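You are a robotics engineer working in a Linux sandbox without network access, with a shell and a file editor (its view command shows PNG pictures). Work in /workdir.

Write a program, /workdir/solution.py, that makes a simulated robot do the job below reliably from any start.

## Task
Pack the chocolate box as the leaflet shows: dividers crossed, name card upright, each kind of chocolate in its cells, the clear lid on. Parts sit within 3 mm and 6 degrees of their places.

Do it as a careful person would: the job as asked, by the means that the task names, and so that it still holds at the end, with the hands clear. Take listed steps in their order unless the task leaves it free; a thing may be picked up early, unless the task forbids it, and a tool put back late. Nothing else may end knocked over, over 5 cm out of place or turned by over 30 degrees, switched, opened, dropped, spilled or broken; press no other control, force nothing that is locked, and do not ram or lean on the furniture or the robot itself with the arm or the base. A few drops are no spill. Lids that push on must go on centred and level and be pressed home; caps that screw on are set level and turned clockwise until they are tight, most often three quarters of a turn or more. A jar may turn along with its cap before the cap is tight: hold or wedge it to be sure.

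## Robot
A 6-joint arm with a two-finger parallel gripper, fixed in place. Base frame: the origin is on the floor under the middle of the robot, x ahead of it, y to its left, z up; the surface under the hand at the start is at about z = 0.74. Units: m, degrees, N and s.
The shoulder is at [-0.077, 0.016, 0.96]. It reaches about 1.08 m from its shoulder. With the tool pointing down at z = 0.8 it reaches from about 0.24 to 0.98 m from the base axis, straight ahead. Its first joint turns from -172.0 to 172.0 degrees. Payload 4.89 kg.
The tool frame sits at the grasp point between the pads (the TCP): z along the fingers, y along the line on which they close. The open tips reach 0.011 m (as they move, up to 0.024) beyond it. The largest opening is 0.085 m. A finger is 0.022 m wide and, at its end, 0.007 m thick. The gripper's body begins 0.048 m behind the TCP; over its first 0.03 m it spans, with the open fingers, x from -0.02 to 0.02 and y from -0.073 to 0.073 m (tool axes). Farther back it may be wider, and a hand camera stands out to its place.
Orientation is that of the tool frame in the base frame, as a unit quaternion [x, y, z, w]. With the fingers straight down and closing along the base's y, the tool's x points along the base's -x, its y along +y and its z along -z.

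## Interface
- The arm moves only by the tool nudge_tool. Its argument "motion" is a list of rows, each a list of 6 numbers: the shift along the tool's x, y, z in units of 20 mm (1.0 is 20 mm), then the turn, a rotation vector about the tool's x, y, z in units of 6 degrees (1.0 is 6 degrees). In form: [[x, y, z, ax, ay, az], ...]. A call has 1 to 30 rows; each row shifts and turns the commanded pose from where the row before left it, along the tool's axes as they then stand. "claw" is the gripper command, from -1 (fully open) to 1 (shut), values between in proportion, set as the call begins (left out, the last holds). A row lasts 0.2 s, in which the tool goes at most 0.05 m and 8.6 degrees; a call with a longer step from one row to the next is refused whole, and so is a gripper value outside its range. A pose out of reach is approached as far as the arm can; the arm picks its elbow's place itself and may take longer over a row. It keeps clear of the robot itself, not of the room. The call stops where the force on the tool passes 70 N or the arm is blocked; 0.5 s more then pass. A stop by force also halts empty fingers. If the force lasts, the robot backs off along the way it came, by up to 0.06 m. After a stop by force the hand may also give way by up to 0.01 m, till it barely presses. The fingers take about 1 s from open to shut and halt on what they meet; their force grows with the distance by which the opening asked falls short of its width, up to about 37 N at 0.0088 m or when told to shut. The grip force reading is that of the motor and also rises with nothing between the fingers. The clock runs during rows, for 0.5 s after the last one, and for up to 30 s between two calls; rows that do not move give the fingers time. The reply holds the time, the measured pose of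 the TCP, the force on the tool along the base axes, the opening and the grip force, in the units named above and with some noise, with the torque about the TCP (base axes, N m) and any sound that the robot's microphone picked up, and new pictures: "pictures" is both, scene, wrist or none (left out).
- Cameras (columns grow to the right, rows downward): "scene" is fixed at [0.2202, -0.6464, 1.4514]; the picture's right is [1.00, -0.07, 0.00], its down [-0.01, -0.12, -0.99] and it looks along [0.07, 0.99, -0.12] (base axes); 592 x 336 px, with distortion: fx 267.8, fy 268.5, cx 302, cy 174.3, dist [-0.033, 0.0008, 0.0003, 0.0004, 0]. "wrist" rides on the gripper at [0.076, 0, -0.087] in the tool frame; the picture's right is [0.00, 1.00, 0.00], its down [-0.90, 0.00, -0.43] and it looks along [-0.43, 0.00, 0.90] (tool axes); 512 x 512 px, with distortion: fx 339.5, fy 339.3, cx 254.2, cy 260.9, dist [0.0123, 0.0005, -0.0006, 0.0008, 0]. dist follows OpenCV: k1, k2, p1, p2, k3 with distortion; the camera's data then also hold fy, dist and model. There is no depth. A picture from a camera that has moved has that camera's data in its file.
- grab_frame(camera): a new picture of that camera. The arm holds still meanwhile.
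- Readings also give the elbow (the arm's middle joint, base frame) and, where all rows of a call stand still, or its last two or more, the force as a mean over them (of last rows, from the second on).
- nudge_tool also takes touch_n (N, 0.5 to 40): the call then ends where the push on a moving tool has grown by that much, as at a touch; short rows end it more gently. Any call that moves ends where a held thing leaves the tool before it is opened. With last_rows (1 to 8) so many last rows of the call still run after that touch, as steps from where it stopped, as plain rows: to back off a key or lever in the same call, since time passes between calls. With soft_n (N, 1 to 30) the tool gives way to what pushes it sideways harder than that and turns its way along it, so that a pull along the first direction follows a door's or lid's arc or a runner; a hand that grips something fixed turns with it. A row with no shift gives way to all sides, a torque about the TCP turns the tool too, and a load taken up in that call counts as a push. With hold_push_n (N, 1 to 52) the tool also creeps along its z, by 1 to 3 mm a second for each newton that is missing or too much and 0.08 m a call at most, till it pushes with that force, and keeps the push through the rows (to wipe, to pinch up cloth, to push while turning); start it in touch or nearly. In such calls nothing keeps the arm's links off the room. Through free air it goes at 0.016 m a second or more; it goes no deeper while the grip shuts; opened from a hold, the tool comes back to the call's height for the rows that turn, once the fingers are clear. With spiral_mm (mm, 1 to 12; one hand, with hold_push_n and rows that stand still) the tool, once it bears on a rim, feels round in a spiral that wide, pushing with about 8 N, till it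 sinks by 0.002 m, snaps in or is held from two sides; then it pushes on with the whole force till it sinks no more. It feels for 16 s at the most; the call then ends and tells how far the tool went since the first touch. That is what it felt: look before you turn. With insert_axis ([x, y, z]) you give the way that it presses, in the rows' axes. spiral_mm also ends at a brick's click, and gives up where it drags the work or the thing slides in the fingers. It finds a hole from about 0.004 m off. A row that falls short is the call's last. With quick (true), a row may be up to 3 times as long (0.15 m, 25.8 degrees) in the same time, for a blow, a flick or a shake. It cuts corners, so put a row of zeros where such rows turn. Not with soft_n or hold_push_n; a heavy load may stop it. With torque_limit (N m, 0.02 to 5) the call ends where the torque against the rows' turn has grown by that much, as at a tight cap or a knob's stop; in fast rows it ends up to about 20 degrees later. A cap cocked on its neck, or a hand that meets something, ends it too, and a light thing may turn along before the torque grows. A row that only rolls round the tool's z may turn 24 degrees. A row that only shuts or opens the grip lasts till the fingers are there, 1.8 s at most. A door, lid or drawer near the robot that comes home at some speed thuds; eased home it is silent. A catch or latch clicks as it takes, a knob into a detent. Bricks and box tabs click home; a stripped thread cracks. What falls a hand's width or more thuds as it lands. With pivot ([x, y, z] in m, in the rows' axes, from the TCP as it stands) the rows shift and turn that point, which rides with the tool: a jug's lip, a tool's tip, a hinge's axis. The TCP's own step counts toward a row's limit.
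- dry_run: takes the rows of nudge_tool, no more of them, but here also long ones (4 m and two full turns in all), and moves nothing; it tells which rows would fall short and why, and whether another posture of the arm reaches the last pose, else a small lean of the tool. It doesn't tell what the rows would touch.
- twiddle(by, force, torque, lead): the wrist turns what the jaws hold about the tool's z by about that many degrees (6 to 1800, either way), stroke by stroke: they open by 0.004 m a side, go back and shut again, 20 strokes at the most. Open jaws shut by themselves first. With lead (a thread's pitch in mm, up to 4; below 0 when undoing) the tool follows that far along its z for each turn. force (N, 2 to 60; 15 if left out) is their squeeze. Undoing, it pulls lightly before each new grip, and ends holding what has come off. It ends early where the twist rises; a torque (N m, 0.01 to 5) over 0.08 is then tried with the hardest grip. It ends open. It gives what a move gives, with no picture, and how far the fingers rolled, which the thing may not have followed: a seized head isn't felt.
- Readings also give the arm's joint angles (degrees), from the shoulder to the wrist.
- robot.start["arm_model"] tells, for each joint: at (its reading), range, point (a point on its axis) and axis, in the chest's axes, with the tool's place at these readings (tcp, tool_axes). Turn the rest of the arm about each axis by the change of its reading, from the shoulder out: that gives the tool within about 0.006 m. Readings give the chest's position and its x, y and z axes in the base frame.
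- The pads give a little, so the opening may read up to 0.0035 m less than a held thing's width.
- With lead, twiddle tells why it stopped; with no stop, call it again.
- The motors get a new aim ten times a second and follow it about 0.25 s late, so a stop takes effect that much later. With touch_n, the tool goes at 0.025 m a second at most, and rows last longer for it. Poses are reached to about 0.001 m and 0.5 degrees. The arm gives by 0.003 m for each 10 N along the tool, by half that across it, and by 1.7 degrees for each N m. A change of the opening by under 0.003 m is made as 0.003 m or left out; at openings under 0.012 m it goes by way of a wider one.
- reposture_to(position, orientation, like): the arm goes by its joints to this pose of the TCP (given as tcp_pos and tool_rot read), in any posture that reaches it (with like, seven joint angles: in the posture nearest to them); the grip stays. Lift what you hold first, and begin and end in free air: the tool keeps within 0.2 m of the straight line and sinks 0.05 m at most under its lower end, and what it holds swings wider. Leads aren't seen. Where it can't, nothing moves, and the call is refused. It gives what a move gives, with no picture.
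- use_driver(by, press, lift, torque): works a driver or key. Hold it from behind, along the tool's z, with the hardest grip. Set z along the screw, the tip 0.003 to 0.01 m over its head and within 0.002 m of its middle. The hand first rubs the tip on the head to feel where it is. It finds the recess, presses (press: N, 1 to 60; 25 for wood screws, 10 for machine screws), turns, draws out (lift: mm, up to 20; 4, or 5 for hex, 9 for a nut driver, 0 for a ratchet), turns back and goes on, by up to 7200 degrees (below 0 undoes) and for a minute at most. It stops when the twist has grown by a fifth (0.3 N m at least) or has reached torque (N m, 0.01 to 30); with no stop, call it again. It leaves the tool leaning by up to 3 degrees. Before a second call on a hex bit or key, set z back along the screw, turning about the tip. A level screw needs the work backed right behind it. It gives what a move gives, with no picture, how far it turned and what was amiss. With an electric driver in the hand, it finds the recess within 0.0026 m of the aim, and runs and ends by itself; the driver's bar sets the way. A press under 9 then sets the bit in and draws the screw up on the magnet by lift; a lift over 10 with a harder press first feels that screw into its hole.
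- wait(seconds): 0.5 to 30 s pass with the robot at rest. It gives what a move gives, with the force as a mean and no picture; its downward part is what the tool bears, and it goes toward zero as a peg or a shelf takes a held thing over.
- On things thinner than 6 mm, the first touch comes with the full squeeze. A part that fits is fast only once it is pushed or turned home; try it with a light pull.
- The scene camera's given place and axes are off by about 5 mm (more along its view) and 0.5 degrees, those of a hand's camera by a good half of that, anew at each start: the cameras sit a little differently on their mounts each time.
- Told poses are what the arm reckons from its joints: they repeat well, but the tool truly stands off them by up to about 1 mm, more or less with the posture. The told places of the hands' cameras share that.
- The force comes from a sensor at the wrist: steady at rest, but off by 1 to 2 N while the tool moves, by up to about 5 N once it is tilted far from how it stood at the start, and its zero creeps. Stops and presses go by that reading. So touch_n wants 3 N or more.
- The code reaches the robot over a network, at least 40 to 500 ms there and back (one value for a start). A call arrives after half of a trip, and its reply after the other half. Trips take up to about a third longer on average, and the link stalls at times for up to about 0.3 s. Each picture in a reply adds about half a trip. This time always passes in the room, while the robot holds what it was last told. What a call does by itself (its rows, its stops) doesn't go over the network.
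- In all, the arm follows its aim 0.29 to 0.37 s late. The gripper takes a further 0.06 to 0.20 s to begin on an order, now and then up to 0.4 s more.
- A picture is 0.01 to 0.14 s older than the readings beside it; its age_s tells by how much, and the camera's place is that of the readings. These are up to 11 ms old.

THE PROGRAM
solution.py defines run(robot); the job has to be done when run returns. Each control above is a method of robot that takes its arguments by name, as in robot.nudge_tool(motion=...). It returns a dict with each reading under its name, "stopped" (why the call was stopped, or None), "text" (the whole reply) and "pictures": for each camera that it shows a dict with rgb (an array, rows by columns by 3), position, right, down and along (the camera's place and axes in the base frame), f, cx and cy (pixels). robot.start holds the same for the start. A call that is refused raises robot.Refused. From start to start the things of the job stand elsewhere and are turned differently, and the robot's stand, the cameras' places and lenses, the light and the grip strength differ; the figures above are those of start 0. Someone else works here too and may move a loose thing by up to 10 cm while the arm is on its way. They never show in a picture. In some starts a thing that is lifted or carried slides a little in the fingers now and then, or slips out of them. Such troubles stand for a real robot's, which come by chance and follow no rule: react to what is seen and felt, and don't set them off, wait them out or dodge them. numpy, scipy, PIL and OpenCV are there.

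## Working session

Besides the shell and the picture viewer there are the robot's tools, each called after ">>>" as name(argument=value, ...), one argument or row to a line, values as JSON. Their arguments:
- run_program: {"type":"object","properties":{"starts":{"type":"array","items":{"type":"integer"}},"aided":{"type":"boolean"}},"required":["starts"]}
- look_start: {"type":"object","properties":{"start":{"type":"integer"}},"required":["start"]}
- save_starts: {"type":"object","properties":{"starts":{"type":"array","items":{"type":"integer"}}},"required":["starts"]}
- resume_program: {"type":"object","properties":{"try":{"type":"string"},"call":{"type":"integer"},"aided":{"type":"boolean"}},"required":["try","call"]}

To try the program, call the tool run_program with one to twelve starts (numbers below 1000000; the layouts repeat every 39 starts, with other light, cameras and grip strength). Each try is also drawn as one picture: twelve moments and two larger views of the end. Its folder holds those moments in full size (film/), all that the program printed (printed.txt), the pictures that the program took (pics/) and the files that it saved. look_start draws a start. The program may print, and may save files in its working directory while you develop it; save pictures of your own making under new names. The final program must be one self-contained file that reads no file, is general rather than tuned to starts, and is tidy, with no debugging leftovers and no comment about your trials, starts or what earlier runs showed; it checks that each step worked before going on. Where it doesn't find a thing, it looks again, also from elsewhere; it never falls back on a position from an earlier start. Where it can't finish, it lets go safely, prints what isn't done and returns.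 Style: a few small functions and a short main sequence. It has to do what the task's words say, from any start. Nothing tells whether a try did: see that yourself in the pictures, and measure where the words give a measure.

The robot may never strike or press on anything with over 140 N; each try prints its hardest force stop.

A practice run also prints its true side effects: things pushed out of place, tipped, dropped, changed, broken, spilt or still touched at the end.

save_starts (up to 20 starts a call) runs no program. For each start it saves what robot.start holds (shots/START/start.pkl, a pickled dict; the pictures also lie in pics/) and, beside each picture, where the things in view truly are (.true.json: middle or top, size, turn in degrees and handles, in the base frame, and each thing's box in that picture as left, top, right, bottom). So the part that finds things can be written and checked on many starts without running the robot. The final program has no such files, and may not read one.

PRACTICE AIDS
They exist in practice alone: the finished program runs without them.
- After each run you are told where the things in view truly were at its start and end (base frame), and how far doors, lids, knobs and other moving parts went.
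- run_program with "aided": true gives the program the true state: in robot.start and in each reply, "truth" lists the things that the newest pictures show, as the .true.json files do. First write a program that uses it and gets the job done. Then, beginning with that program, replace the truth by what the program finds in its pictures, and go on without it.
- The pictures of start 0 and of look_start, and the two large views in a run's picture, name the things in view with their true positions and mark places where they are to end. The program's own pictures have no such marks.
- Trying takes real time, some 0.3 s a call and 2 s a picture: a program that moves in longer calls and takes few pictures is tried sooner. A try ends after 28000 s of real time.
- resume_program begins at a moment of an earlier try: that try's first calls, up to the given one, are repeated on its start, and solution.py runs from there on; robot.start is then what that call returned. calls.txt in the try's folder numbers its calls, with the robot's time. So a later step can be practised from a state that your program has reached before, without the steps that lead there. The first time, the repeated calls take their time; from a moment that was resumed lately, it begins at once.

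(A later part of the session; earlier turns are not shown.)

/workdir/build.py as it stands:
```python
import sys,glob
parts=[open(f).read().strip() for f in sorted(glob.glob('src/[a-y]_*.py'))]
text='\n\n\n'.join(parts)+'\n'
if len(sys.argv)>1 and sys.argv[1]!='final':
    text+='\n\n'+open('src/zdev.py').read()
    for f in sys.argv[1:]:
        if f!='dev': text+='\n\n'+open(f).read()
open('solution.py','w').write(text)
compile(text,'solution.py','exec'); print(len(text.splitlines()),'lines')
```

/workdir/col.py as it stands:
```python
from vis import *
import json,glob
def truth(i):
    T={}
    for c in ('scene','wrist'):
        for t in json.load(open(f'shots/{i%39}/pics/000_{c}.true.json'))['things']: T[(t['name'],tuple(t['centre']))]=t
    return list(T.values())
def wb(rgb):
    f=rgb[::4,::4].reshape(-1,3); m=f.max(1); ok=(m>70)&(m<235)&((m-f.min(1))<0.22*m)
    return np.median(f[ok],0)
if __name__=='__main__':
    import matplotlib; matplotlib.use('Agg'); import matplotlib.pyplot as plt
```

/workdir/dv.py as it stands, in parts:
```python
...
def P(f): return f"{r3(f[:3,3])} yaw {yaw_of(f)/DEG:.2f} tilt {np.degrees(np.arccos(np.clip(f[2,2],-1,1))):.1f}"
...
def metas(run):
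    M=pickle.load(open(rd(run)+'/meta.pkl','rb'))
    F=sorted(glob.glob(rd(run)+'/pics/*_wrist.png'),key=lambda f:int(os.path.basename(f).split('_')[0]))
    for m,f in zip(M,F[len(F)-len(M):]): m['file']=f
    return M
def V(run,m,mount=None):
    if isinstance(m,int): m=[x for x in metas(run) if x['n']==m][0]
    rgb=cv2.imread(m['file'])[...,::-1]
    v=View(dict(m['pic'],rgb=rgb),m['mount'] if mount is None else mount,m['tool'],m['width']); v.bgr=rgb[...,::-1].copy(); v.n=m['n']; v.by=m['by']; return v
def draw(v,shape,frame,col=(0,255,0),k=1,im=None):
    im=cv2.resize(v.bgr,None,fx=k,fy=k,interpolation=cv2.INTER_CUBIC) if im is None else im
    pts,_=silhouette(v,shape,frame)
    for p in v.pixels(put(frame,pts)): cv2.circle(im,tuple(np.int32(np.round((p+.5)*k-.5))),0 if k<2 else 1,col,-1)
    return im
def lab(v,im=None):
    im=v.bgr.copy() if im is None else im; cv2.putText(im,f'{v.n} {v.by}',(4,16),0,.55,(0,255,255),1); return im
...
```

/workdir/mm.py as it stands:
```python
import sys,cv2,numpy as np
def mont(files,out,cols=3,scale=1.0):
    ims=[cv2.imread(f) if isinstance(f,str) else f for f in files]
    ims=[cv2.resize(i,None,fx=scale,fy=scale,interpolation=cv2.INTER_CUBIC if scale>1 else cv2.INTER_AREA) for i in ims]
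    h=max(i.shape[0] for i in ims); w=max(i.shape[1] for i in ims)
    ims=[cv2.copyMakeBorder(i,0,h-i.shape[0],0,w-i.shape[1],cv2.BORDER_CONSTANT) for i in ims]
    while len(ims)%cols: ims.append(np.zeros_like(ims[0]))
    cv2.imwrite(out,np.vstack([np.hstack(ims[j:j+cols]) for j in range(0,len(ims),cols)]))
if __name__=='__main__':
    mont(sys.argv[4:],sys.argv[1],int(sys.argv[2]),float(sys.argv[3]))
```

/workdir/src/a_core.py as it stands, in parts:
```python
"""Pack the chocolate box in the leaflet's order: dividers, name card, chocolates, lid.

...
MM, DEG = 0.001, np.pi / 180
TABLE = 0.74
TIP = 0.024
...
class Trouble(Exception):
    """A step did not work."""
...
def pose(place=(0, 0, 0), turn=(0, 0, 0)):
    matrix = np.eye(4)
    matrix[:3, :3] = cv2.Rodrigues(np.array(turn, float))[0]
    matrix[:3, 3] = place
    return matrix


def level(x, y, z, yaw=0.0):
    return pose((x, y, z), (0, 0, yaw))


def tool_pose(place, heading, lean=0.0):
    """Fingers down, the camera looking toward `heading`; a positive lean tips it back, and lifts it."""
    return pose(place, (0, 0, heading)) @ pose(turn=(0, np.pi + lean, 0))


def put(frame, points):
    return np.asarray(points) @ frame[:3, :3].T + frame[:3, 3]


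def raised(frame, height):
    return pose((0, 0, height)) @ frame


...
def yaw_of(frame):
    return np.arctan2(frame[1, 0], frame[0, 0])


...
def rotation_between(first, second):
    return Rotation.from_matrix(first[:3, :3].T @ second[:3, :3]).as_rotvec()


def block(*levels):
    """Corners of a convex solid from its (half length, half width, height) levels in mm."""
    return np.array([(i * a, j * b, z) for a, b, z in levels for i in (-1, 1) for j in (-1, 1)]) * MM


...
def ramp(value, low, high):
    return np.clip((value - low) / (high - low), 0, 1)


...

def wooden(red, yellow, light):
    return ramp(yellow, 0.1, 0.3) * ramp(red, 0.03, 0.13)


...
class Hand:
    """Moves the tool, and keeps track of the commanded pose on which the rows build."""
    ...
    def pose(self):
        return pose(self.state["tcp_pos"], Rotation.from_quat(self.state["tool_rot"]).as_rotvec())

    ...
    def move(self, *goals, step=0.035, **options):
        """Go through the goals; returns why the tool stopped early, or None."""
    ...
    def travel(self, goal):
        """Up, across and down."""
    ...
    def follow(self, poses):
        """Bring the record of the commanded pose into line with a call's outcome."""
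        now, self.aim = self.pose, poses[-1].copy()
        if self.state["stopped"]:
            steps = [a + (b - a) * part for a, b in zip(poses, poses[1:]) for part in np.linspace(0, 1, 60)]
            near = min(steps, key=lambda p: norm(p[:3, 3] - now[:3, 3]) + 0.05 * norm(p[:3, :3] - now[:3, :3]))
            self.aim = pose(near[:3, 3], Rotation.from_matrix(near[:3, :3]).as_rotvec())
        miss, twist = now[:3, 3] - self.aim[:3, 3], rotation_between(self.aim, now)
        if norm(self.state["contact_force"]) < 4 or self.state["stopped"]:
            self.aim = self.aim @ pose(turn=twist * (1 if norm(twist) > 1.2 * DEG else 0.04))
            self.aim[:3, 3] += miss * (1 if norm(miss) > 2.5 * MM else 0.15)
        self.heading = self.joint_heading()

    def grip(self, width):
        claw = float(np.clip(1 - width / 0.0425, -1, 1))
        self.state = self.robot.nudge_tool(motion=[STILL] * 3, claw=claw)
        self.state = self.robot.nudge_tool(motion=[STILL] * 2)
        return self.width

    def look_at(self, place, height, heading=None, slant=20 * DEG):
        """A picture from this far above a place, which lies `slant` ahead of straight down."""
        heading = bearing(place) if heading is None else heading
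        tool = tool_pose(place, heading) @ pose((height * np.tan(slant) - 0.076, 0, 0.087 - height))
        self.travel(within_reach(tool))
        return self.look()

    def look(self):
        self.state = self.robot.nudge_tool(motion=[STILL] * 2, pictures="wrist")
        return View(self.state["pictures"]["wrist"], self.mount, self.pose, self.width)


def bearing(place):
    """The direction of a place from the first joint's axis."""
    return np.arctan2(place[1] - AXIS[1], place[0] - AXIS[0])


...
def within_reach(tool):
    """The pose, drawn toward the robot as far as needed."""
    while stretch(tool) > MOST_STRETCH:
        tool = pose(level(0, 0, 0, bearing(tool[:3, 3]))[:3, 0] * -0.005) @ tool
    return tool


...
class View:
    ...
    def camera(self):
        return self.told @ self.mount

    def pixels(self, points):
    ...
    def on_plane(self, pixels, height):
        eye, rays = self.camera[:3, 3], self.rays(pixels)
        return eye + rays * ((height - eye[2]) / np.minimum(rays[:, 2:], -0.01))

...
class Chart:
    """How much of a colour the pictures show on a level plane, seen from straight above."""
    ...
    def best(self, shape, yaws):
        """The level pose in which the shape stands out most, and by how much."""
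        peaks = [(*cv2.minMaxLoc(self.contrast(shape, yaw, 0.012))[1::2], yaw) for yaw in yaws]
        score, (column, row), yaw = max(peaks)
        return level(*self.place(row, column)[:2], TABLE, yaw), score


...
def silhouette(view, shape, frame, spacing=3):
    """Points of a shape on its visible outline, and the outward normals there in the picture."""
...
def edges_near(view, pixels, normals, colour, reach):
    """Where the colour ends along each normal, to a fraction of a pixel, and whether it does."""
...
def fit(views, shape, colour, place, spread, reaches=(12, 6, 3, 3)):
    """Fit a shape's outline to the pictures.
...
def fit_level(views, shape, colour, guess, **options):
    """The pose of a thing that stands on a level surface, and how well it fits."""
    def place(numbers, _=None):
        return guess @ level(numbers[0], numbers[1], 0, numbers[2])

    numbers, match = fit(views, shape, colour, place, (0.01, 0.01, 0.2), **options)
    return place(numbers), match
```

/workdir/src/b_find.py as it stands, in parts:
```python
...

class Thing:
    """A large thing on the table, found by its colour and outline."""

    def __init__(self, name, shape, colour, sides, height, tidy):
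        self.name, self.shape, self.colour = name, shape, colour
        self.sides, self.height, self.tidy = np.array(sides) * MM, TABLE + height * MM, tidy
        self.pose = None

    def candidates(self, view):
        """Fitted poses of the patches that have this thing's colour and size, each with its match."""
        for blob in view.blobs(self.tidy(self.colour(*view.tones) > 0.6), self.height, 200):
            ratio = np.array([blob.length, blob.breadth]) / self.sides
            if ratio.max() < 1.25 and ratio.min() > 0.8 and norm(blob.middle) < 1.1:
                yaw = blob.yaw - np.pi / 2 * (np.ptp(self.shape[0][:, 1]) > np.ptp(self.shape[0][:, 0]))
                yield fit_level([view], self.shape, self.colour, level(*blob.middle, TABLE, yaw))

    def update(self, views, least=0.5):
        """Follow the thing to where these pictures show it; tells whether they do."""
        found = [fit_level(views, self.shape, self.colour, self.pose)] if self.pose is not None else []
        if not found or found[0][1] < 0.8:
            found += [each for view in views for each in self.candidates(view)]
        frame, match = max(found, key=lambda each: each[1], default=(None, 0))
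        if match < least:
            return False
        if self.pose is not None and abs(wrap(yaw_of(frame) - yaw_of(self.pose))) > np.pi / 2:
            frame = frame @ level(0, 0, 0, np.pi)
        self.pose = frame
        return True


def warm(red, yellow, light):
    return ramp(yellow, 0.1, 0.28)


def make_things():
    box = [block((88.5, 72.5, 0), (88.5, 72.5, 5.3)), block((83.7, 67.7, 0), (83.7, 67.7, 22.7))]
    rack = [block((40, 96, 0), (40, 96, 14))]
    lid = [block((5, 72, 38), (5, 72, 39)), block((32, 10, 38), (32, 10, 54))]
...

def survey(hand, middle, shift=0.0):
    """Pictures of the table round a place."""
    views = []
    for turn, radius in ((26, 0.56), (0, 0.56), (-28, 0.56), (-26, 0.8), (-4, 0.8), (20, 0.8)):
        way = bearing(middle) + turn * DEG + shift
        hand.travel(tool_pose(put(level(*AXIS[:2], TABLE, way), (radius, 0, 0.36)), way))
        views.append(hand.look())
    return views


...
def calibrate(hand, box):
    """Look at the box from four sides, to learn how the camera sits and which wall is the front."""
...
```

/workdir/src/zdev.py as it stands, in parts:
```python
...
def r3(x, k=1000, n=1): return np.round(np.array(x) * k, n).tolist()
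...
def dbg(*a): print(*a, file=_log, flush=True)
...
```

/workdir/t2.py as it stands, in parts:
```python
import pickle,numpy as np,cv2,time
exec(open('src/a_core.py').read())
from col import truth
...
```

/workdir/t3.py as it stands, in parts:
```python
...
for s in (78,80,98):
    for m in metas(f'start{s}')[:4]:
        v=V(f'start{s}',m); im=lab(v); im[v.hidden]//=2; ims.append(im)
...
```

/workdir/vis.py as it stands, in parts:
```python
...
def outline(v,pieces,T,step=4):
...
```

View /workdir/tmp/m.png

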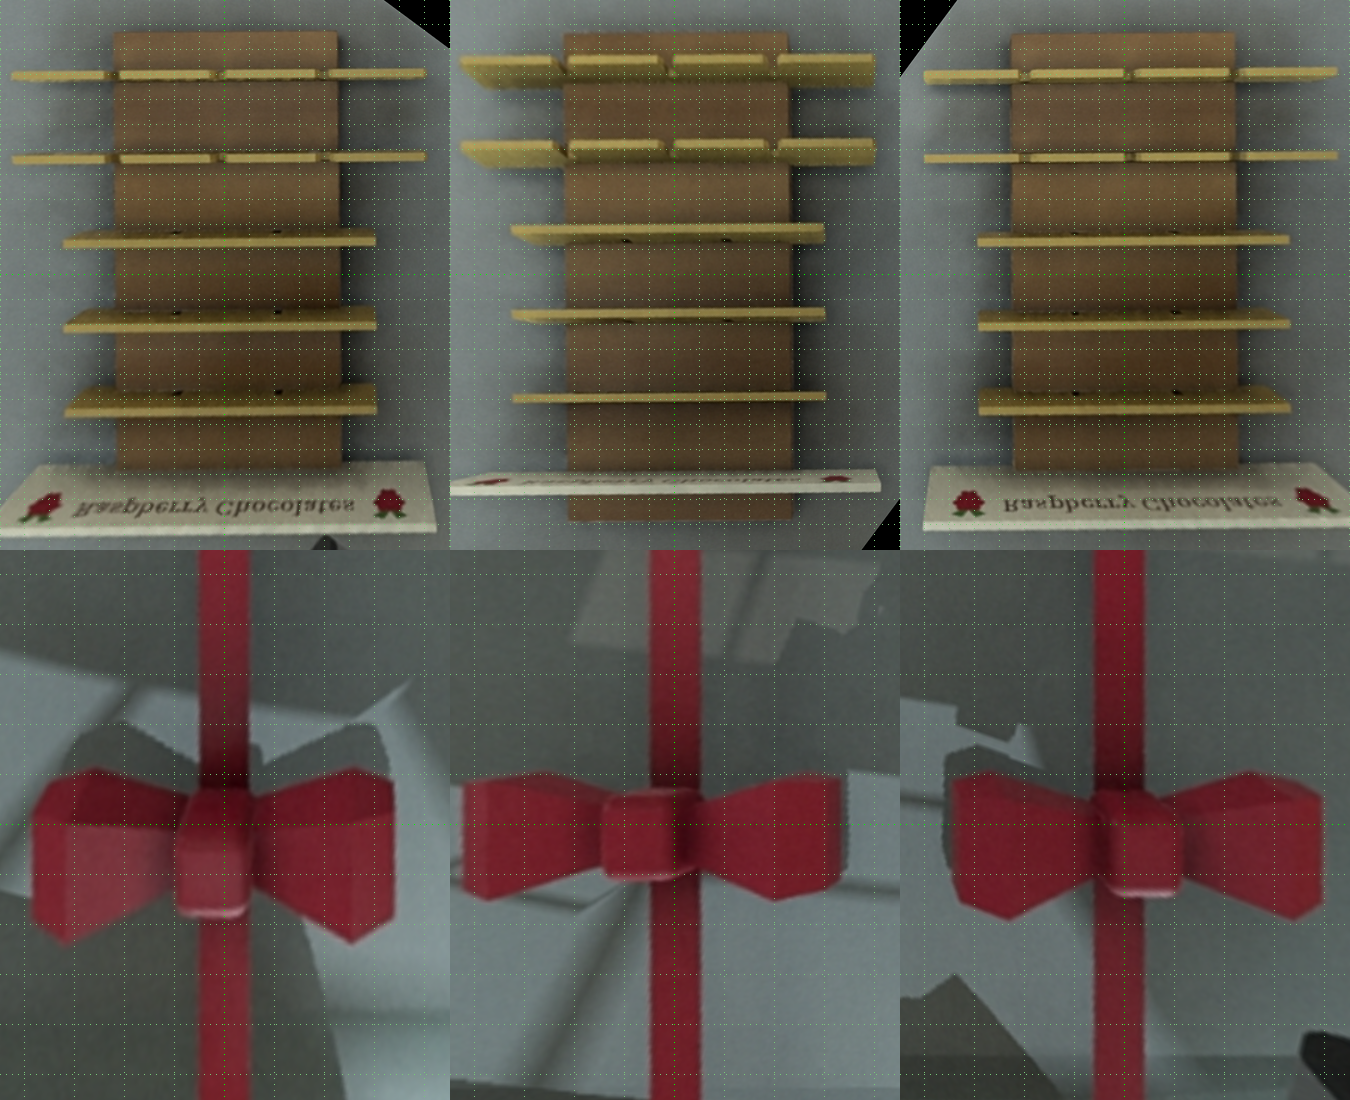

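```bash
cd /workdir && cat > shapefit.py <<'EOF'
from dv import *
def shapefit(groups,make,p0,colour,free=(0,1,5),iters=6,reach=3,prior=.05):
    """groups: list of (views,pose); make(p)->shape; returns p, poses"""
    p=np.array(p0,float); poses=[g[1] for g in groups]; nf=len(free)
    def place(F,q):
        d=np.zeros(6); d[list(free)]=q; return F@pose(d[:3]*MM,d[3:]*DEG)
    for it in range(iters):
        S=make(p); J=[[ (a-b)/.01 for a,b in zip(make(p+.01*np.eye(len(p))[k]),S)] for k in range(len(p))]
        marks=[]
        for gi,(views,_) in enumerate(groups):
            for v in views:
                F=poses[gi]; pts,nr=silhouette(v,S,F,2)
                if not len(pts): continue
                # d point / d param through the nearest hull segment
                D=np.zeros((len(pts),len(p),3)); best=np.full(len(pts),9.)
                for k,piece in enumerate(S):
                    o=cv2.convexHull(np.float32(v.pixels(put(F,piece))),returnPoints=False)[:,0]
                    for a,b in zip(o,np.roll(o,-1)):
                        e=piece[b]-piece[a]; t=np.clip((pts-piece[a])@e/(e@e+1e-15),0,1); d=norm(piece[a]+t[:,None]*e-pts,axis=1); m=d<best; best[m]=d[m]
                        for j in range(len(p)): D[m,j]=J[j][k][a]*(1-t[m,None])+J[j][k][b]*t[m,None]
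                f,good=edges_near(v,v.pixels(put(F,pts)),nr,colour,reach*2 if it<2 else reach)
                marks.append((gi,v,pts[good],D[good],nr[good],f[good]))
        def res(x):
            dp=x[:len(p)]; q=x[len(p):].reshape(-1,nf)
            return np.concatenate([((v.pixels(put(place(poses[gi],q[gi]),pts+np.einsum('njk,j->nk',D,dp)))-f)*nr).sum(1) for gi,v,pts,D,nr,f in marks]+[(p+dp-p0)*prior*10])
        r=least_squares(res,np.zeros(len(p)+nf*len(groups)),loss='cauchy',f_scale=.7,max_nfev=15)
        p=p+r.x[:len(p)]; poses=[place(F,q) for F,q in zip(poses,r.x[len(p):].reshape(-1,nf))]
    print('params',np.round(p,1).tolist(),'inliers',(abs(r.fun)<1).mean().round(2),'med',np.median(abs(r.fun)).round(2))
    return p,poses
EOF
cat > t5.py <<'EOF'
from shapefit import *
def make(p):
    rw,rl,rz,kx,ky,kz,w0,h0,x1,w1,h1,x2,w2,h2,b2=p
    S=[block((rw,rl,rz),(rw,rl,rz+.3)),block((kx,ky,rz),(kx,ky,kz))]
    for s in (-1,1):
        S.append(np.array([(s*x,j*w,z) for x,w,zs in ((5,w0,(rz,h0)),(x1,w1,(rz,h1)),(x2,w2,(b2,h2))) for j in (-1,1) for z in zs])*MM)
    return S
G=[]
for s,g in ((79,(.980,.2285,-90.1)),(82,(.8809,.0319,-89.8)),(92,(.9814,.0307,-89.8))):
    G.append(([V(f'start{s}',m) for m in metas(f'start{s}')[-3:]],level(g[0],g[1],.74,g[2]*DEG)))
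p,F=shapefit(G,make,[5,72,38,7,7.5,54,4.5,47,26,11.5,52,34,9,49,38],crimson)
for f in F: print(P(f))
out=[]
for (vs,_),f in zip(G[:2],F):
    for v in vs:
        c=np.int32(v.pixels(put(f,(0,0,.04))))*3; im=draw(v,make(p),f,k=3); out.append(im[max(c[1]-220,0):c[1]+220,max(c[0]-220,0):c[0]+220])
mont(out,'tmp/m.png',3,1)
EOF
python t5.py
```

```text
params [5.1, 72.5, 36.9, 5.7, 7.5, 51.4, 4.7, 46.6, 26.2, 11.0, 54.0, 34.2, 10.0, 48.8, 39.8] inliers 0.98 med 0.24
[980.4, 229.1, 740.0] yaw -90.11 tilt 0.0
[880.0, 30.3, 740.0] yaw -89.84 tilt 0.0
[980.2, 29.7, 740.0] yaw -89.86 tilt 0.0
```

View /workdir/tmp/m.png

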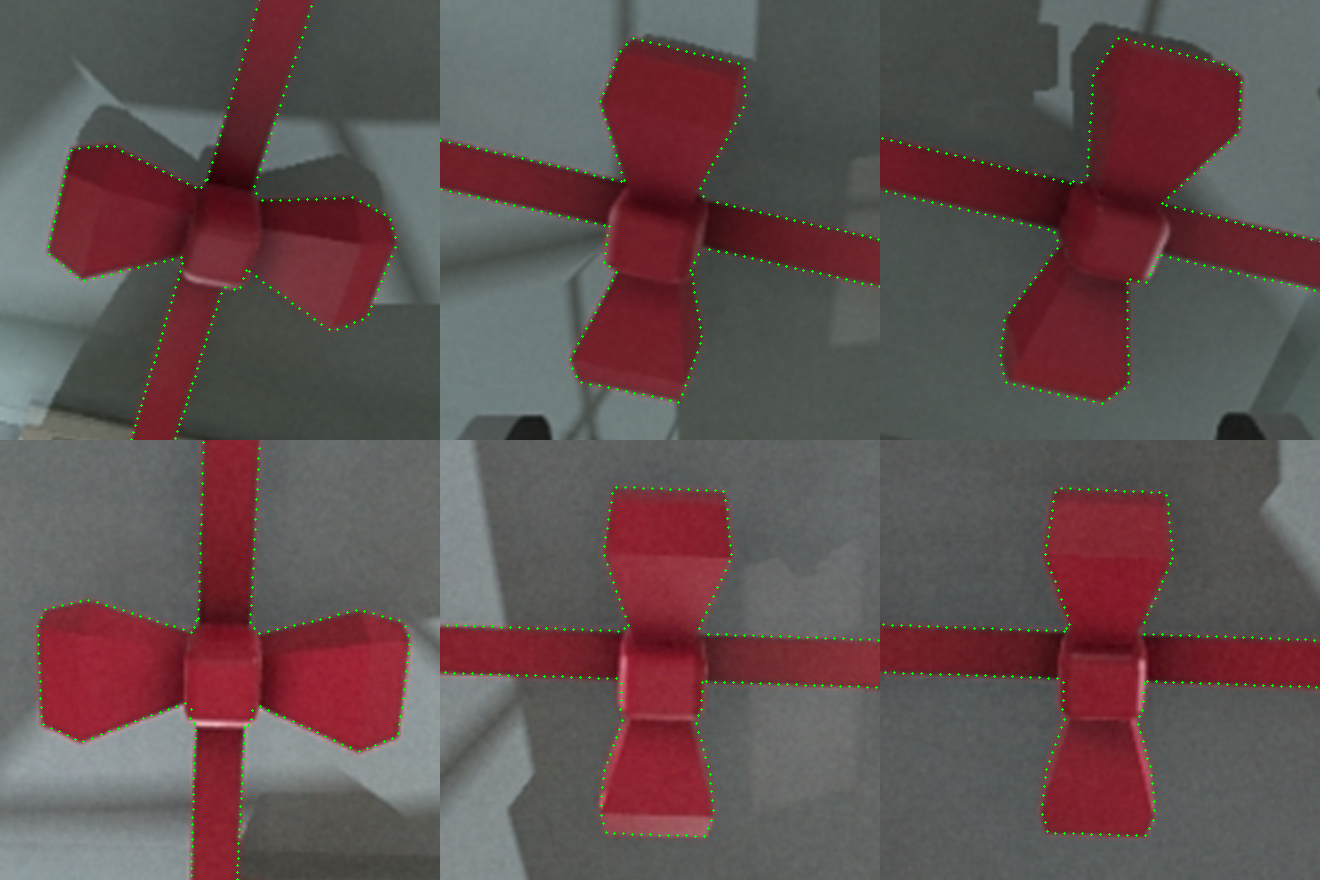

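```bash
cd /workdir && python - <<'EOF'
s=open('src/b_find.py').read()
a=s.index('class Thing'); b=s.index('def survey(')
s=s[:a]+'''BOX = [block((88.5, 72.5, 0), (88.5, 72.5, 5.3)), block((83.7, 67.7, 0), (83.7, 67.7, 22.7))]
RACK = [block((45, 97, 0), (45, 97, 14))]
LOOP = np.array([(x, side * y, z) for x, y, *heights in ((5, 4.7, 37, 46.6), (26, 11, 37, 54), (34, 10, 40, 49))
                 for side in (-1, 1) for z in heights]) * MM
LID = [block((5, 72.3, 36.9), (5, 72.3, 37.2)), block((6, 7.5, 37), (6, 7.5, 51.5)), LOOP, LOOP * (-1, 1, 1)]


class Thing:
    """A large thing on the table, known by its colour and outline."""

    def __init__(self, name, shape, colour, height):
        self.name, self.shape, self.colour, self.height = name, shape, colour, height
        self.pose = None

    def search(self, views):
        """The likeliest pose in these pictures, and how well it fits."""
        middle = np.mean([view.on_plane(view.lens[:2, 2], TABLE + self.height)[0] for view in views], 0)
        span = 0.6 if len(views) > 1 else min(1.25 * norm(middle - views[0].camera[:3, 3]), 0.6)
        turns = np.arange(-180, 180, 5) * DEG if self.pose is None else yaw_of(self.pose) + np.arange(-90, 90, 5) * DEG
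        guess, score = Chart(views, self.colour, middle, span).best(self.shape, turns)
        frame, match = fit_level(views, self.shape, self.colour, guess)
        return frame, min(match, 1.6 * score)

    def update(self, views, least=0.55):
        """Follow the thing to where these pictures show it; tells whether they do."""
        found = [(None, 0) if self.pose is None else fit_level(views, self.shape, self.colour, self.pose)]
        if found[0][1] < 0.8:
            found.append(self.search(views))
        frame, match = max(found, key=lambda each: each[1])
        if match >= least:
            self.pose = frame
        return match >= least


def look_about(hand):
    """Pictures all round from where the hand is."""
    place = np.r_[hand.aim[:2, 3], TABLE + 0.38]
    for turn in (0, 55, 105, -55, -105):
        hand.travel(within_reach(tool_pose(place, bearing(place) + turn * DEG, -22 * DEG)))
        yield hand.look()


def seek(hand, thing):
    """Look where a thing was last seen, then from higher up, then all round."""
    for height in (0.25, 0.42) if thing.pose is not None else ():
        if thing.update([hand.look_at(thing.pose[:3, 3], height)]):
            return thing.pose
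    sightings = []
    for view in look_about(hand):
        frame, match = thing.search([view])
        if norm(frame[:2, 3]) < 1.1:
            sightings.append((match, frame[:3, 3]))
            if match > 0.7:
                break
    for _, place in sorted(sightings, key=lambda each: -each[0])[:3]:
        if thing.update([hand.look_at(place, 0.42)]) and thing.update([hand.look_at(thing.pose[:3, 3], 0.25)]):
            return thing.pose
    raise Trouble(f"the {thing.name} is not to be seen")


'''+s[b:]
open('src/b_find.py','w').write(s)
s=open('src/a_core.py').read()
s=s.replace('''def wooden(red, yellow, light):
    return ramp(yellow, 0.1, 0.3) * ramp(red, 0.03, 0.13)
''','''def warm(red, yellow, light):
    return ramp(yellow, 0.1, 0.28)


def ivory(red, yellow, light):
    return np.clip(light + 2.5 * np.minimum(yellow, 0.2) - 4 * np.maximum(red - 0.08, 0), -0.8, 1)
''')
open('src/a_core.py','w').write(s)
EOF
cat > src/c_parts.py <<'EOF'
# ---------------------------------------------------------------- dividers and card

FLOOR = 0.0035


class Part:
    """A divider or the card: its frame is at the middle of its lower edge, with x along it."""

    def __init__(self, name, length, height, slot, place):
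        self.name, self.length, self.height = name, length * MM, height * MM
        self.is_card = name == "name card"
        self.colour = ivory if self.is_card else gold
        self.shape = [block((length / 2 - 3, 1.5, 0), (length / 2, 1.5, 4), (length / 2, 1.5, height))]
        self.slot = level(0, slot * MM, 0.008)
        self.place = level(place[0] * MM, place[1] * MM, FLOOR, place[2] * DEG)


def make_parts():
    return [Part("long divider", 159, 16, -80, (0, 16, 0)), Part("long divider", 159, 16, -48, (0, -24, 0)),
            Part("short divider", 118, 16, -16, (0, -4, 90)), Part("short divider", 118, 16, 16, (-40, -4, 90)),
            Part("short divider", 118, 16, 48, (40, -4, 90)), Part("name card", 158, 32, 80, (0, 62.3, 0))]


def rack_shape(parts):
    return RACK + [put(part.slot, part.shape[0]) for part in parts if not part.is_card]


def ways_home(part, box, hold):
    """The tool's poses that put a held part in its place, the easiest first."""
    turns = [0] if part.is_card else [0, np.pi]
    return sorted((box @ part.place @ level(0, 0, 0, turn) @ inv(hold) for turn in turns), key=roll_of)


def choose_hold(part, frame, box):
    """How to hold a part so that both its slot in the rack and its place are within reach."""
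    options = []
    for lean in np.array([0, -8, 8, -16, 16, -24, 24]) * DEG:
        for turn in (0, np.pi):
            tips = (0, 0, part.height - 0.008 + 0.008 * abs(np.sin(lean)))
            hold = inv(tool_pose(tips, turn, lean) @ pose((0, 0, -TIP)))
            ends = [raised(frame @ inv(hold), 0.04), ways_home(part, box, hold)[0]]
            if all(map(reachable, ends)):
                options.append((20 * abs(lean) + max(map(roll_of, ends)), hold))
    if not options:
        raise Trouble(f"the {part.name} is out of reach")
    return min(options, key=lambda each: each[0])[1]


def fit_hold(view, part, hold):
    """How a part sits between the fingers, and how well that fits the picture."""
    def slid(numbers):
        return hold @ pose(numbers[:3], (0, *numbers[3:]))

    spread = (0.006, 0.0004, 0.001, 2 * DEG, 0.3 * DEG)
    numbers, match = fit([view], part.shape, part.colour, lambda n, _: view.tool @ slid(n), spread, (12, 4, 3))
    return slid(numbers), match


def take_part(hand, part, rack, box):
    """Draw a part out of the rack; returns its pose in the tool's frame."""
    hand.grip(0.085)
    frame = seek(hand, rack) @ part.slot
    hold = choose_hold(part, frame, box.pose)
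    hand.grip(0.018)
    for height in (0.04, 0.022):
        hand.travel(raised(frame @ inv(hold), height))
        frame, match = fit_level([hand.look()], part.shape, part.colour, frame)
        if match < 0.5:
            raise Trouble(f"the {part.name} is not in its slot")
    if hand.move(frame @ inv(hold), step=0.004, touch_n=6):
        raise Trouble(f"the fingers met something at the {part.name}")
    hand.grip(0)
    hold = inv(hand.pose) @ frame
    hand.move(raised(hand.aim, 0.04), step=0.01)
    hold, match = fit_hold(hand.look(), part, hold)
    if match < 0.5:
        raise Trouble(f"the {part.name} did not come along")
    return hold


def insert(hand, part, box, hold):
    for height in (0.05, 0.026):
        hand.travel(raised(ways_home(part, box.pose, hold)[0], height))
        view = hand.look()
        if not box.update([view]):
            raise Trouble("the box is not where it was")
        hold, match = fit_hold(view, part, hold)
    home = ways_home(part, box.pose, hold)[0]
    hand.move(raised(home, 0.021), step=0.004)
    hand.move(raised(home, -0.003), step=0.0015, touch_n=6)
    miss = hand.pose[:3, 3] - home[:3, 3]
    dbg('MISS', part.name, r3(miss), r3(rotation_between(home, hand.pose), 1 / DEG, 2), hand.state['contact_force'])
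    hand.look()
    hand.grip(0.012)
    hand.move(raised(hand.aim, 0.04), step=0.01)
    return miss
EOF
cat > tmp/T.py <<'EOF'
def TEST(robot):
    hand = Hand(robot); parts = make_parts()
    box, rack, lid = Thing("box", BOX, crimson, .015), Thing("rack", rack_shape(parts), warm, .016), Thing("lid", LID, crimson, .04)
    seek(hand, box)
    for k in range(3):
        try:
            calibrate(hand, box); break
        except Trouble as e:
            print(e); seek(hand, box)
    views = survey(hand, box.pose[:3,3])
    for t in (rack, lid):
        t.pose, m = t.search(views); print(t.name, P(t.pose), m)
    for i, part in enumerate(parts):
        rack.shape = rack_shape(parts[i:])
        try:
            hold = take_part(hand, part, rack, box)
            print(part.name, r3(insert(hand, part, box, hold)))
        except Trouble as e:
            print(part.name, e); break
    hand.grip(.085); seek(hand, box)
EOF
python build.py tmp/T.py
```

```text
713 lines
```

>>> run_program(
  starts=[78,79,80,98],
)

```text
start 78: the program ran to its end; ended at 176 s after 88 calls; force stops 0; side effects: none; picture: runs/009_start78/film.png
truly, at the start (base frame, m): chocolate box middle [0.394, 0.652, 0.751], turned -10.0 degrees; long divider middle [0.177, 0.687, 0.756], turned -12.0 degrees; long divider middle [0.184, 0.718, 0.756], turned -12.0 degrees; short divider middle [0.19, 0.75, 0.756], turned -12.0 degrees; short divider middle [0.197, 0.781, 0.756], turned -12.0 degrees; short divider middle [0.203, 0.812, 0.756], turned -12.0 degrees; name card middle [0.21, 0.843, 0.764], turned -12.0 degrees; dark chocolate middle [0.374, 0.42, 0.754], turned -148.0 degrees; dark chocolate middle [0.659, 0.638, 0.764], turned 39.0 degrees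; dark chocolate middle [0.725, 0.485, 0.754], turned 144.0 degrees; dark chocolate middle [0.558, 0.807, 0.754], turned -166.0 degrees; milk chocolate middle [0.695, 0.768, 0.751], turned 81.0 degrees; milk chocolate middle [0.578, 0.445, 0.751], turned 3.0 degrees; milk chocolate middle [0.507, 0.473, 0.751], turned 3.0 degrees; milk chocolate middle [0.359, 0.521, 0.751], turned -158.0 degrees; pink chocolate middle [0.745, 0.746, 0.757], turned -85.0 degrees
truly, at the end (base frame, m): chocolate box middle [0.394, 0.652, 0.751], turned -10.0 degrees; long divider middle [0.396, 0.668, 0.753], turned -10.0 degrees; long divider middle [0.39, 0.629, 0.753], turned -10.0 degrees; short divider middle [0.191, 0.753, 0.756], turned -12.0 degrees; short divider middle [0.197, 0.783, 0.756], turned -12.0 degrees; short divider middle [0.204, 0.814, 0.756], turned -12.0 degrees; name card middle [0.211, 0.846, 0.764], turned -12.0 degrees; dark chocolate middle [0.374, 0.42, 0.754], turned -148.0 degrees; dark chocolate middle [0.659, 0.638, 0.764], turned 39.0 degrees; dark chocolate middle [0.725, 0.485, 0.754], turned 144.0 degrees; dark chocolate middle [0.558, 0.807, 0.754], turned -166.0 degrees; milk chocolate middle [0.578, 0.445, 0.751], turned 3.0 degrees; milk chocolate middle [0.507, 0.473, 0.751], turned 3.0 degrees; milk chocolate middle [0.359, 0.521, 0.751], turned -158.0 degrees; pink chocolate middle [0.72, 0.641, 0.762], turned 102.0 degrees; white chocolate middle [0.652, 0.443, 0.75], turned -35.0 degrees
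rack [194.8, 765.8, 740.0] yaw -11.97 tilt 0.0 0.8621951219512195
lid [421.9, 830.9, 740.0] yaw 0.01 tilt 0.0 0.9824561403508771
long divider [0.5, 0.5, 5.1]
long divider [0.0, 0.6, 4.9]
short divider the short divider is not in its slot

start 79: the program ran to its end; ended at 217 s after 101 calls; force stops 0; side effects: none; picture: runs/009_start79/film.png
truly, at the start (base frame, m): chocolate box middle [0.68, 0.227, 0.751], turned 0.0 degrees; long divider middle [0.697, 0.483, 0.756], turned -93.0 degrees; long divider middle [0.729, 0.481, 0.756], turned -93.0 degrees; short divider middle [0.761, 0.48, 0.756], turned -93.0 degrees; short divider middle [0.793, 0.478, 0.756], turned -93.0 degrees; short divider middle [0.825, 0.476, 0.756], turned -93.0 degrees; name card middle [0.857, 0.474, 0.764], turned -93.0 degrees; dark chocolate middle [0.845, 0.154, 0.754], turned -141.0 degrees; dark chocolate middle [0.82, 0.073, 0.764], turned 14.0 degrees; dark chocolate middle [0.84, -0.043, 0.764], turned 127.0 degrees; dark chocolate middle [0.897, -0.09, 0.758], turned -117.0 degrees; milk chocolate middle [0.681, 0.108, 0.751], turned 56.0 degrees; milk chocolate middle [0.612, 0.056, 0.751], turned -114.0 degrees; milk chocolate middle [0.795, -0.197, 0.751], turned -10.0 degrees; milk chocolate middle [0.733, -0.173, 0.751], turned 152.0 degrees; pink chocolate middle [0.77, 0.338, 0.752], turned 65.0 degrees
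truly, at the end (base frame, m): chocolate box middle [0.681, 0.227, 0.751], turned 0.0 degrees; long divider middle [0.681, 0.243, 0.753], turned -180.0 degrees; long divider middle [0.681, 0.203, 0.753], turned -180.0 degrees; short divider middle [0.711, 0.323, 0.763], turned -91.0 degrees; short divider middle [0.825, 0.476, 0.756], turned -93.0 degrees; name card middle [0.857, 0.474, 0.764], turned -93.0 degrees; dark chocolate middle [0.845, 0.154, 0.754], turned -141.0 degrees; dark chocolate middle [0.82, 0.073, 0.764], turned 14.0 degrees; dark chocolate middle [0.84, -0.043, 0.764], turned 127.0 degrees; dark chocolate middle [0.897, -0.09, 0.758], turned -117.0 degrees; milk chocolate middle [0.681, 0.108, 0.751], turned 56.0 degrees; milk chocolate middle [0.612, 0.056, 0.751], turned -114.0 degrees; milk chocolate middle [0.795, -0.197, 0.751], turned -10.0 degrees; milk chocolate middle [0.733, -0.173, 0.751], turned 152.0 degrees; pink chocolate middle [0.77, 0.338, 0.752], turned 65.0 degrees; pink chocolate middle [0.948, -0.087, 0.752], turned -41.0 degrees
rack [777.7, 478.6, 740.0] yaw -93.62 tilt 0.0 0.8845070422535212
lid [980.6, 229.4, 740.0] yaw 89.98 tilt 0.0 0.9755102040816327
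long divider [0.3, -0.1, 13.8]
long divider [0.4, -0.5, 12.7]
short divider stopped in row 10: the held thing left the tool; the commanded pose is now the measured one

start 80: the program crashed; ended at 26 s after 10 calls; force stops 0; side effects: none; picture: runs/009_start80/film.png
truly, at the start (base frame, m): chocolate box middle [0.337, 0.615, 0.751], turned -178.0 degrees; long divider middle [0.104, 0.53, 0.756], turned -8.0 degrees; long divider middle [0.108, 0.562, 0.756], turned -8.0 degrees; short divider middle [0.113, 0.593, 0.756], turned -8.0 degrees; short divider middle [0.117, 0.625, 0.756], turned -8.0 degrees; short divider middle [0.121, 0.657, 0.756], turned -8.0 degrees; name card middle [0.125, 0.689, 0.764], turned -8.0 degrees; dark chocolate middle [0.726, 0.73, 0.754], turned 8.0 degrees; dark chocolate middle [0.665, 0.753, 0.754], turned 13.0 degrees; dark chocolate middle [0.589, 0.733, 0.754], turned 0.0 degrees; dark chocolate middle [0.565, 0.396, 0.754], turned -75.0 degrees; milk chocolate middle [0.317, 0.466, 0.751], turned 95.0 degrees; milk chocolate middle [0.762, 0.613, 0.751], turned 148.0 degrees; milk chocolate middle [0.533, 0.762, 0.751], turned 47.0 degrees; milk chocolate middle [0.518, 0.705, 0.751], turned 95.0 degrees; pink chocolate middle [0.409, 0.44, 0.752], turned 99.0 degrees
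truly, at the end (base frame, m): chocolate box middle [0.337, 0.615, 0.751], turned -178.0 degrees; long divider middle [0.104, 0.53, 0.756], turned -8.0 degrees; long divider middle [0.108, 0.562, 0.756], turned -8.0 degrees; short divider middle [0.113, 0.593, 0.756], turned -8.0 degrees; short divider middle [0.117, 0.625, 0.756], turned -8.0 degrees; short divider middle [0.121, 0.657, 0.756], turned -8.0 degrees; name card middle [0.125, 0.689, 0.764], turned -8.0 degrees; dark chocolate middle [0.726, 0.73, 0.754], turned 8.0 degrees; dark chocolate middle [0.665, 0.753, 0.754], turned 13.0 degrees; dark chocolate middle [0.589, 0.733, 0.754], turned 0.0 degrees; dark chocolate middle [0.565, 0.396, 0.754], turned -75.0 degrees; milk chocolate middle [0.317, 0.466, 0.751], turned 95.0 degrees; milk chocolate middle [0.762, 0.613, 0.751], turned 148.0 degrees; milk chocolate middle [0.533, 0.762, 0.751], turned 47.0 degrees; milk chocolate middle [0.518, 0.705, 0.751], turned 95.0 degrees; pink chocolate middle [0.409, 0.44, 0.752], turned 99.0 degrees
Traceback (most recent call last):
  File "solution.py", line 691, in run
    (globals().get('TEST') or _run)(_Robot(robot))
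    ~~~~~~~~~~~~~~~~~~~~~~~~~~~~~~~^^^^^^^^^^^^^^^
  File "solution.py", line 697, in TEST
    seek(hand, box)
    ~~~~^^^^^^^^^^^
  File "solution.py", line 682, in g
    try: out = f(*a, **k)
               ~^^^^^^^^^
  File "solution.py", line 506, in seek
    raise Trouble(f"the {thing.name} is not to be seen")
<run_path>.Trouble: the box is not to be seen

start 98: the program ran to its end; ended at 367 s after 185 calls; force stops 0; side effects: none; picture: runs/009_start98/film.png
truly, at the start (base frame, m): chocolate box middle [0.562, 0.244, 0.751], turned 132.0 degrees; long divider middle [0.472, 0.491, 0.756], turned -29.0 degrees; long divider middle [0.488, 0.519, 0.756], turned -29.0 degrees; short divider middle [0.503, 0.547, 0.756], turned -29.0 degrees; short divider middle [0.518, 0.575, 0.756], turned -29.0 degrees; short divider middle [0.534, 0.604, 0.756], turned -29.0 degrees; name card middle [0.549, 0.632, 0.764], turned -29.0 degrees; dark chocolate middle [0.976, 0.037, 0.754], turned 175.0 degrees; dark chocolate middle [0.76, 0.321, 0.753], turned -133.0 degrees; dark chocolate middle [0.743, 0.089, 0.754], turned -71.0 degrees; dark chocolate middle [0.676, 0.101, 0.754], turned 87.0 degrees; milk chocolate middle [0.786, 0.507, 0.751], turned -38.0 degrees; milk chocolate middle [0.867, 0.006, 0.751], turned -95.0 degrees; milk chocolate middle [0.889, 0.258, 0.761], turned 96.0 degrees; milk chocolate middle [1.035, 0.243, 0.751], turned -137.0 degrees; pink chocolate middle [0.872, 0.323, 0.757], turned 75.0 degrees
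truly, at the end (base frame, m): chocolate box middle [0.562, 0.244, 0.751], turned 132.0 degrees; long divider middle [0.551, 0.233, 0.753], turned -48.0 degrees; long divider middle [0.58, 0.26, 0.753], turned -48.0 degrees; short divider middle [0.565, 0.247, 0.753], turned 42.0 degrees; short divider middle [0.592, 0.217, 0.753], turned 42.0 degrees; short divider middle [0.539, 0.277, 0.753], turned 42.0 degrees; name card middle [0.517, 0.202, 0.761], turned 132.0 degrees; dark chocolate middle [0.976, 0.037, 0.754], turned 175.0 degrees; dark chocolate middle [0.76, 0.321, 0.753], turned -133.0 degrees; dark chocolate middle [0.743, 0.089, 0.754], turned -71.0 degrees; dark chocolate middle [0.676, 0.101, 0.754], turned 87.0 degrees; milk chocolate middle [0.786, 0.507, 0.751], turned -38.0 degrees; milk chocolate middle [0.867, 0.006, 0.751], turned -95.0 degrees; milk chocolate middle [0.889, 0.258, 0.761], turned 96.0 degrees; milk chocolate middle [1.035, 0.243, 0.751], turned -137.0 degrees; pink chocolate middle [0.872, 0.323, 0.757], turned 75.0 degrees
rack [511.6, 560.2, 740.0] yaw -28.66 tilt 0.0 0.9014084507042254
lid [671.2, 411.7, 740.0] yaw 47.20 tilt 0.0 0.9630350194552529
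long divider [0.2, -0.1, 4.7]
long divider [-0.3, -0.0, 4.5]
short divider [-0.8, -0.1, 6.9]
short divider [-0.2, -0.2, 7.8]
short divider [0.1, 0.1, 7.8]
name card [0.2, -0.8, 5.5]
```

```bash
cd /workdir && grep -E "MISS|fit_hold|touch_n|claw|STOP s" runs/009_start98/dev.txt | cut -c1-250 | head -24; echo; grep -E "MISS|fit_hold|touch_n|STOP s" runs/009_start79/dev.txt | cut -c1-250; tail -5 runs/009_start78/dev.txt | cut -c1-250;  tail -n 6 runs/009_start79/dev.txt | cut -c1-250; grep look runs/009_start79/dev.txt | tail -18 | tr '\n' ' '
```

```text
   #32 nudge_tool {'claw': -1.0} tcp [0.618, 0.573, 1.0996] F [0.3, 0.3, -0.1] w 0.0853 g 0.1 STOP None []
   #36 nudge_tool {'claw': 0.576} tcp [0.498, 0.5426, 0.9223] F [-0.2, -0.1, 0.3] w 0.0183 g 0.1 STOP None []
   #42 nudge_tool {'touch_n': 6} tcp [0.4741, 0.4906, 0.7798] F [0.3, 0.3, 0.4] w 0.0183 g 0.0 STOP None []
   #43 nudge_tool {'claw': 1.0} tcp [0.4741, 0.4906, 0.7798] F [0.6, 0.3, -0.3] w 0.0029 g 27.5 STOP None []
 fit_hold(., long divider, [0.9, -0.3, 31.8] yaw 179.83 tilt 179.9) -> ([1.1, -0.7, 30.7] yaw 179.84 tilt 179.3, 1.0000) [0.0s]
 fit_hold(., long divider, [1.1, -0.7, 30.7] yaw 179.84 tilt 179.3) -> ([1.1, -0.1, 28.4] yaw 179.72 tilt 177.6, 1.0000) [0.0s]
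 fit_hold(., long divider, [1.1, -0.1, 28.4] yaw 179.72 tilt 177.6) -> ([1.2, -0.2, 28.4] yaw 179.74 tilt 177.6, 1.0000) [0.0s]
   #52 nudge_tool {'touch_n': 6} tcp [0.5517, 0.2327, 0.7766] F [0.1, 0.8, 1.4] w 0.0029 g 28.0 STOP stopped in row 15: the force on the tool changed by as much as was asked; the commanded pose now lies on the row's line, as far along as the tool got
MISS long divider [0.2, -0.1, 4.7] [-0.04, 0.12, -0.14] [0.1, 0.8, 1.4]
   #54 nudge_tool {'claw': 0.718} tcp [0.5508, 0.2329, 0.7766] F [0.2, 0.2, -0.3] w 0.0119 g 0.1 STOP None []
   #57 nudge_tool {'claw': -1.0} tcp [0.5511, 0.2331, 0.8167] F [-1.1, -0.6, -0.2] w 0.0847 g 0.1 STOP None []
   #61 nudge_tool {'claw': 0.576} tcp [0.4974, 0.5444, 0.9229] F [0.1, -0.5, -0.4] w 0.018 g 0.0 STOP None []
   #67 nudge_tool {'touch_n': 6} tcp [0.4881, 0.5188, 0.7795] F [-0.1, -0.6, 0.5] w 0.018 g 0.1 STOP None []
   #68 nudge_tool {'claw': 1.0} tcp [0.4881, 0.5188, 0.7795] F [0.2, 0.0, 0.8] w 0.0029 g 27.0 STOP None []
 fit_hold(., long divider, [-0.5, 0.2, 31.5] yaw 179.93 tilt 179.9) -> ([-0.2, -0.2, 30.6] yaw 179.78 tilt 179.7, 1.0000) [0.0s]
 fit_hold(., long divider, [-0.2, -0.2, 30.6] yaw 179.78 tilt 179.7) -> ([-0.2, -0.0, 28.1] yaw 179.76 tilt 177.7, 1.0000) [0.0s]
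 fit_hold(., long divider, [-0.2, -0.0, 28.1] yaw 179.76 tilt 177.7) -> ([0.1, -0.0, 28.1] yaw 179.75 tilt 177.7, 1.0000) [0.0s]
   #77 nudge_tool {'touch_n': 6} tcp [0.5801, 0.2603, 0.7761] F [0.5, 0.4, 0.7] w 0.0032 g 27.8 STOP stopped in row 16: the force on the tool changed by as much as was asked; the commanded pose now lies on the row's line, as far along as the tool got
MISS long divider [-0.3, -0.0, 4.5] [0.02, 0.41, 0.05] [0.5, 0.4, 0.7]
   #79 nudge_tool {'claw': 0.718} tcp [0.5799, 0.2605, 0.7758] F [0.3, 0.0, -0.1] w 0.0119 g 0.0 STOP None []
   #82 nudge_tool {'claw': -1.0} tcp [0.5794, 0.2609, 0.8159] F [0.3, -0.7, -1.0] w 0.0847 g 0.0 STOP None []
   #86 nudge_tool {'claw': 0.576} tcp [0.4974, 0.5436, 0.9224] F [0.4, 0.6, -0.1] w 0.018 g 0.0 STOP None []
   #92 nudge_tool {'touch_n': 6} tcp [0.503, 0.5473, 0.7797] F [0.1, 0.1, 1.0] w 0.018 g 0.1 STOP None []
   #93 nudge_tool {'claw': 1.0} tcp [0.503, 0.5473, 0.7797] F [-0.1, -0.1, 1.4] w 0.0029 g 26.9 STOP None []

   #42 nudge_tool {'touch_n': 6} tcp [0.6971, 0.4833, 0.78] F [-0.1, 0.1, 0.2] w 0.0179 g 0.0 STOP None []
 fit_hold(., long divider, [0.6, -1.0, 32.0] yaw 0.23 tilt 179.8) -> ([1.6, -0.3, 28.7] yaw 0.05 tilt 177.2, 0.9850) [0.0s]
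 fit_hold(., long divider, [1.6, -0.3, 28.7] yaw 0.05 tilt 177.2) -> ([1.4, -0.2, 28.6] yaw 0.04 tilt 176.0, 0.8444) [0.0s]
 fit_hold(., long divider, [1.4, -0.2, 28.6] yaw 0.04 tilt 176.0) -> ([1.1, 0.0, 27.9] yaw 0.06 tilt 176.4, 0.9710) [0.0s]
   #52 nudge_tool {'touch_n': 6} tcp [0.6793, 0.2424, 0.7852] F [-0.2, -0.5, 0.4] w 0.0029 g 30.9 STOP stopped in row 8: the force on the tool changed by as much as was asked; the commanded pose now lies on the row's line, as far along as the tool go
MISS long divider [0.3, -0.1, 13.8] [0.16, 0.03, 0.13] [-0.2, -0.5, 0.4]
   #67 nudge_tool {'touch_n': 6} tcp [0.7292, 0.4808, 0.7803] F [0.2, -0.2, 0.1] w 0.0185 g 0.1 STOP None []
 fit_hold(., long divider, [0.2, -0.5, 32.5] yaw -0.10 tilt 179.9) -> ([0.5, -0.4, 30.0] yaw 0.06 tilt 178.1, 1.0000) [0.0s]
 fit_hold(., long divider, [0.5, -0.4, 30.0] yaw 0.06 tilt 178.1) -> ([0.7, -0.1, 28.9] yaw 0.08 tilt 176.3, 0.7405) [0.0s]
 fit_hold(., long divider, [0.7, -0.1, 28.9] yaw 0.08 tilt 176.3) -> ([0.5, -0.4, 29.0] yaw 0.12 tilt 175.7, 0.8538) [0.0s]
   #77 nudge_tool {'touch_n': 6} tcp [0.6788, 0.2021, 0.7852] F [-0.2, -0.5, 0.2] w 0.0029 g 31.4 STOP stopped in row 8: the force on the tool changed by as much as was asked; the commanded pose now lies on the row's line, as far along as the tool go
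MISS long divider [0.4, -0.5, 12.7] [-0.32, 0.13, -0.22] [-0.2, -0.5, 0.2]
   #92 nudge_tool {'touch_n': 6} tcp [0.7615, 0.4794, 0.7802] F [-0.2, 0.2, 0.4] w 0.0179 g 0.1 STOP None []
 fit_hold(., short divider, [-0.5, -0.2, 32.3] yaw 0.13 tilt 179.8) -> ([2.3, -0.6, 28.9] yaw 0.14 tilt 178.3, 0.9870) [0.0s]
   #97 nudge_tool {} tcp [0.6842, 0.2382, 0.8797] F [-0.4, 0.0, 0.2] w 0.0 g 27.6 STOP stopped in row 10: the held thing left the tool; the commanded pose is now the measured one []
 take_part TROUBLE the short divider is not in its slot
   #85 nudge_tool {'claw': -1.0} tcp [0.1903, 0.7515, 0.8201] F [0.1, 0.3, 0.6] w 0.0853 g 0.0 STOP None []
  look #88 by look_at t=175.6
 fit_level((.), ([[-0.0885, -0.0725, 0.0], [-0.0885, 0.0725, 0.0], [0.0885, -0.0725, 0.0], [0.0885, 0.0725, 0.0], [-0.0885, -0.0725, 0.0053], [-0.0885, 0.0725, 0.0053], [[-0.0837, -0.0677, 0.0], [-0.0837, 0.0677, 0.0], [0.0837, -0.0677, 0.0], [0.0837
 seek(., box [394.5, 652.3, 740.0] yaw -10.33 tilt 0.0) -> [394.5, 652.3, 740.0] yaw -10.33 tilt 0.0 [0.1s]
   #97 nudge_tool {} tcp [0.6842, 0.2382, 0.8797] F [-0.4, 0.0, 0.2] w 0.0 g 27.6 STOP stopped in row 10: the held thing left the tool; the commanded pose is now the measured one []
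 insert TROUBLE stopped in row 10: the held thing left the tool; the commanded pose is now the measured one
   #98 nudge_tool {'claw': -1.0} tcp [0.6843, 0.2383, 0.8798] F [-0.3, 0.5, 0.3] w 0.0853 g 0.0 STOP None []
  look #101 by look_at t=216.7
 fit_level((.), ([[-0.0885, -0.0725, 0.0], [-0.0885, 0.0725, 0.0], [0.0885, -0.0725, 0.0], [0.0885, 0.0725, 0.0], [-0.0885, -0.0725, 0.0053], [-0.0885, 0.0725, 0.0053], [[-0.0837, -0.0677, 0.0], [-0.0837, 0.0677, 0.0], [0.0837, -0.0677, 0.0], [0.0837
 seek(., box [680.6, 226.2, 740.0] yaw -0.04 tilt 0.0) -> [680.6, 226.2, 740.0] yaw -0.04 tilt 0.0 [0.1s]
  look #39 by take_part t=102.4   look #41 by take_part t=105.0   look #46 by take_part t=113.7   look #48 by insert t=119.2   look #50 by insert t=121.8   look #53 by insert t=126.8   look #60 by look_at t=140.1   look #64 by take_part t=148.3   look #66 by take_part t=150.8   look #71 by take_part t=159.5   look #73 by insert t=165.0   look #75 by insert t=167.6   look #78 by insert t=172.7   look #85 by look_at t=186.0   look #89 by take_part t=194.1   look #91 by take_part t=196.6   look #96 by take_part t=205.3   look #101 by look_at t=216.7 
```

```bash
cd /workdir && cat > t6.py <<'EOF'
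from dv import *
M=metas('009_start79'); a=[lab(V('009_start79',m)) for m in M[-11:]]+[lab(V('009_start78',metas('009_start78')[-2]))]
mont(a,'tmp/m.png',4,.8)
EOF
python t6.py
```

```text
(no output)
```

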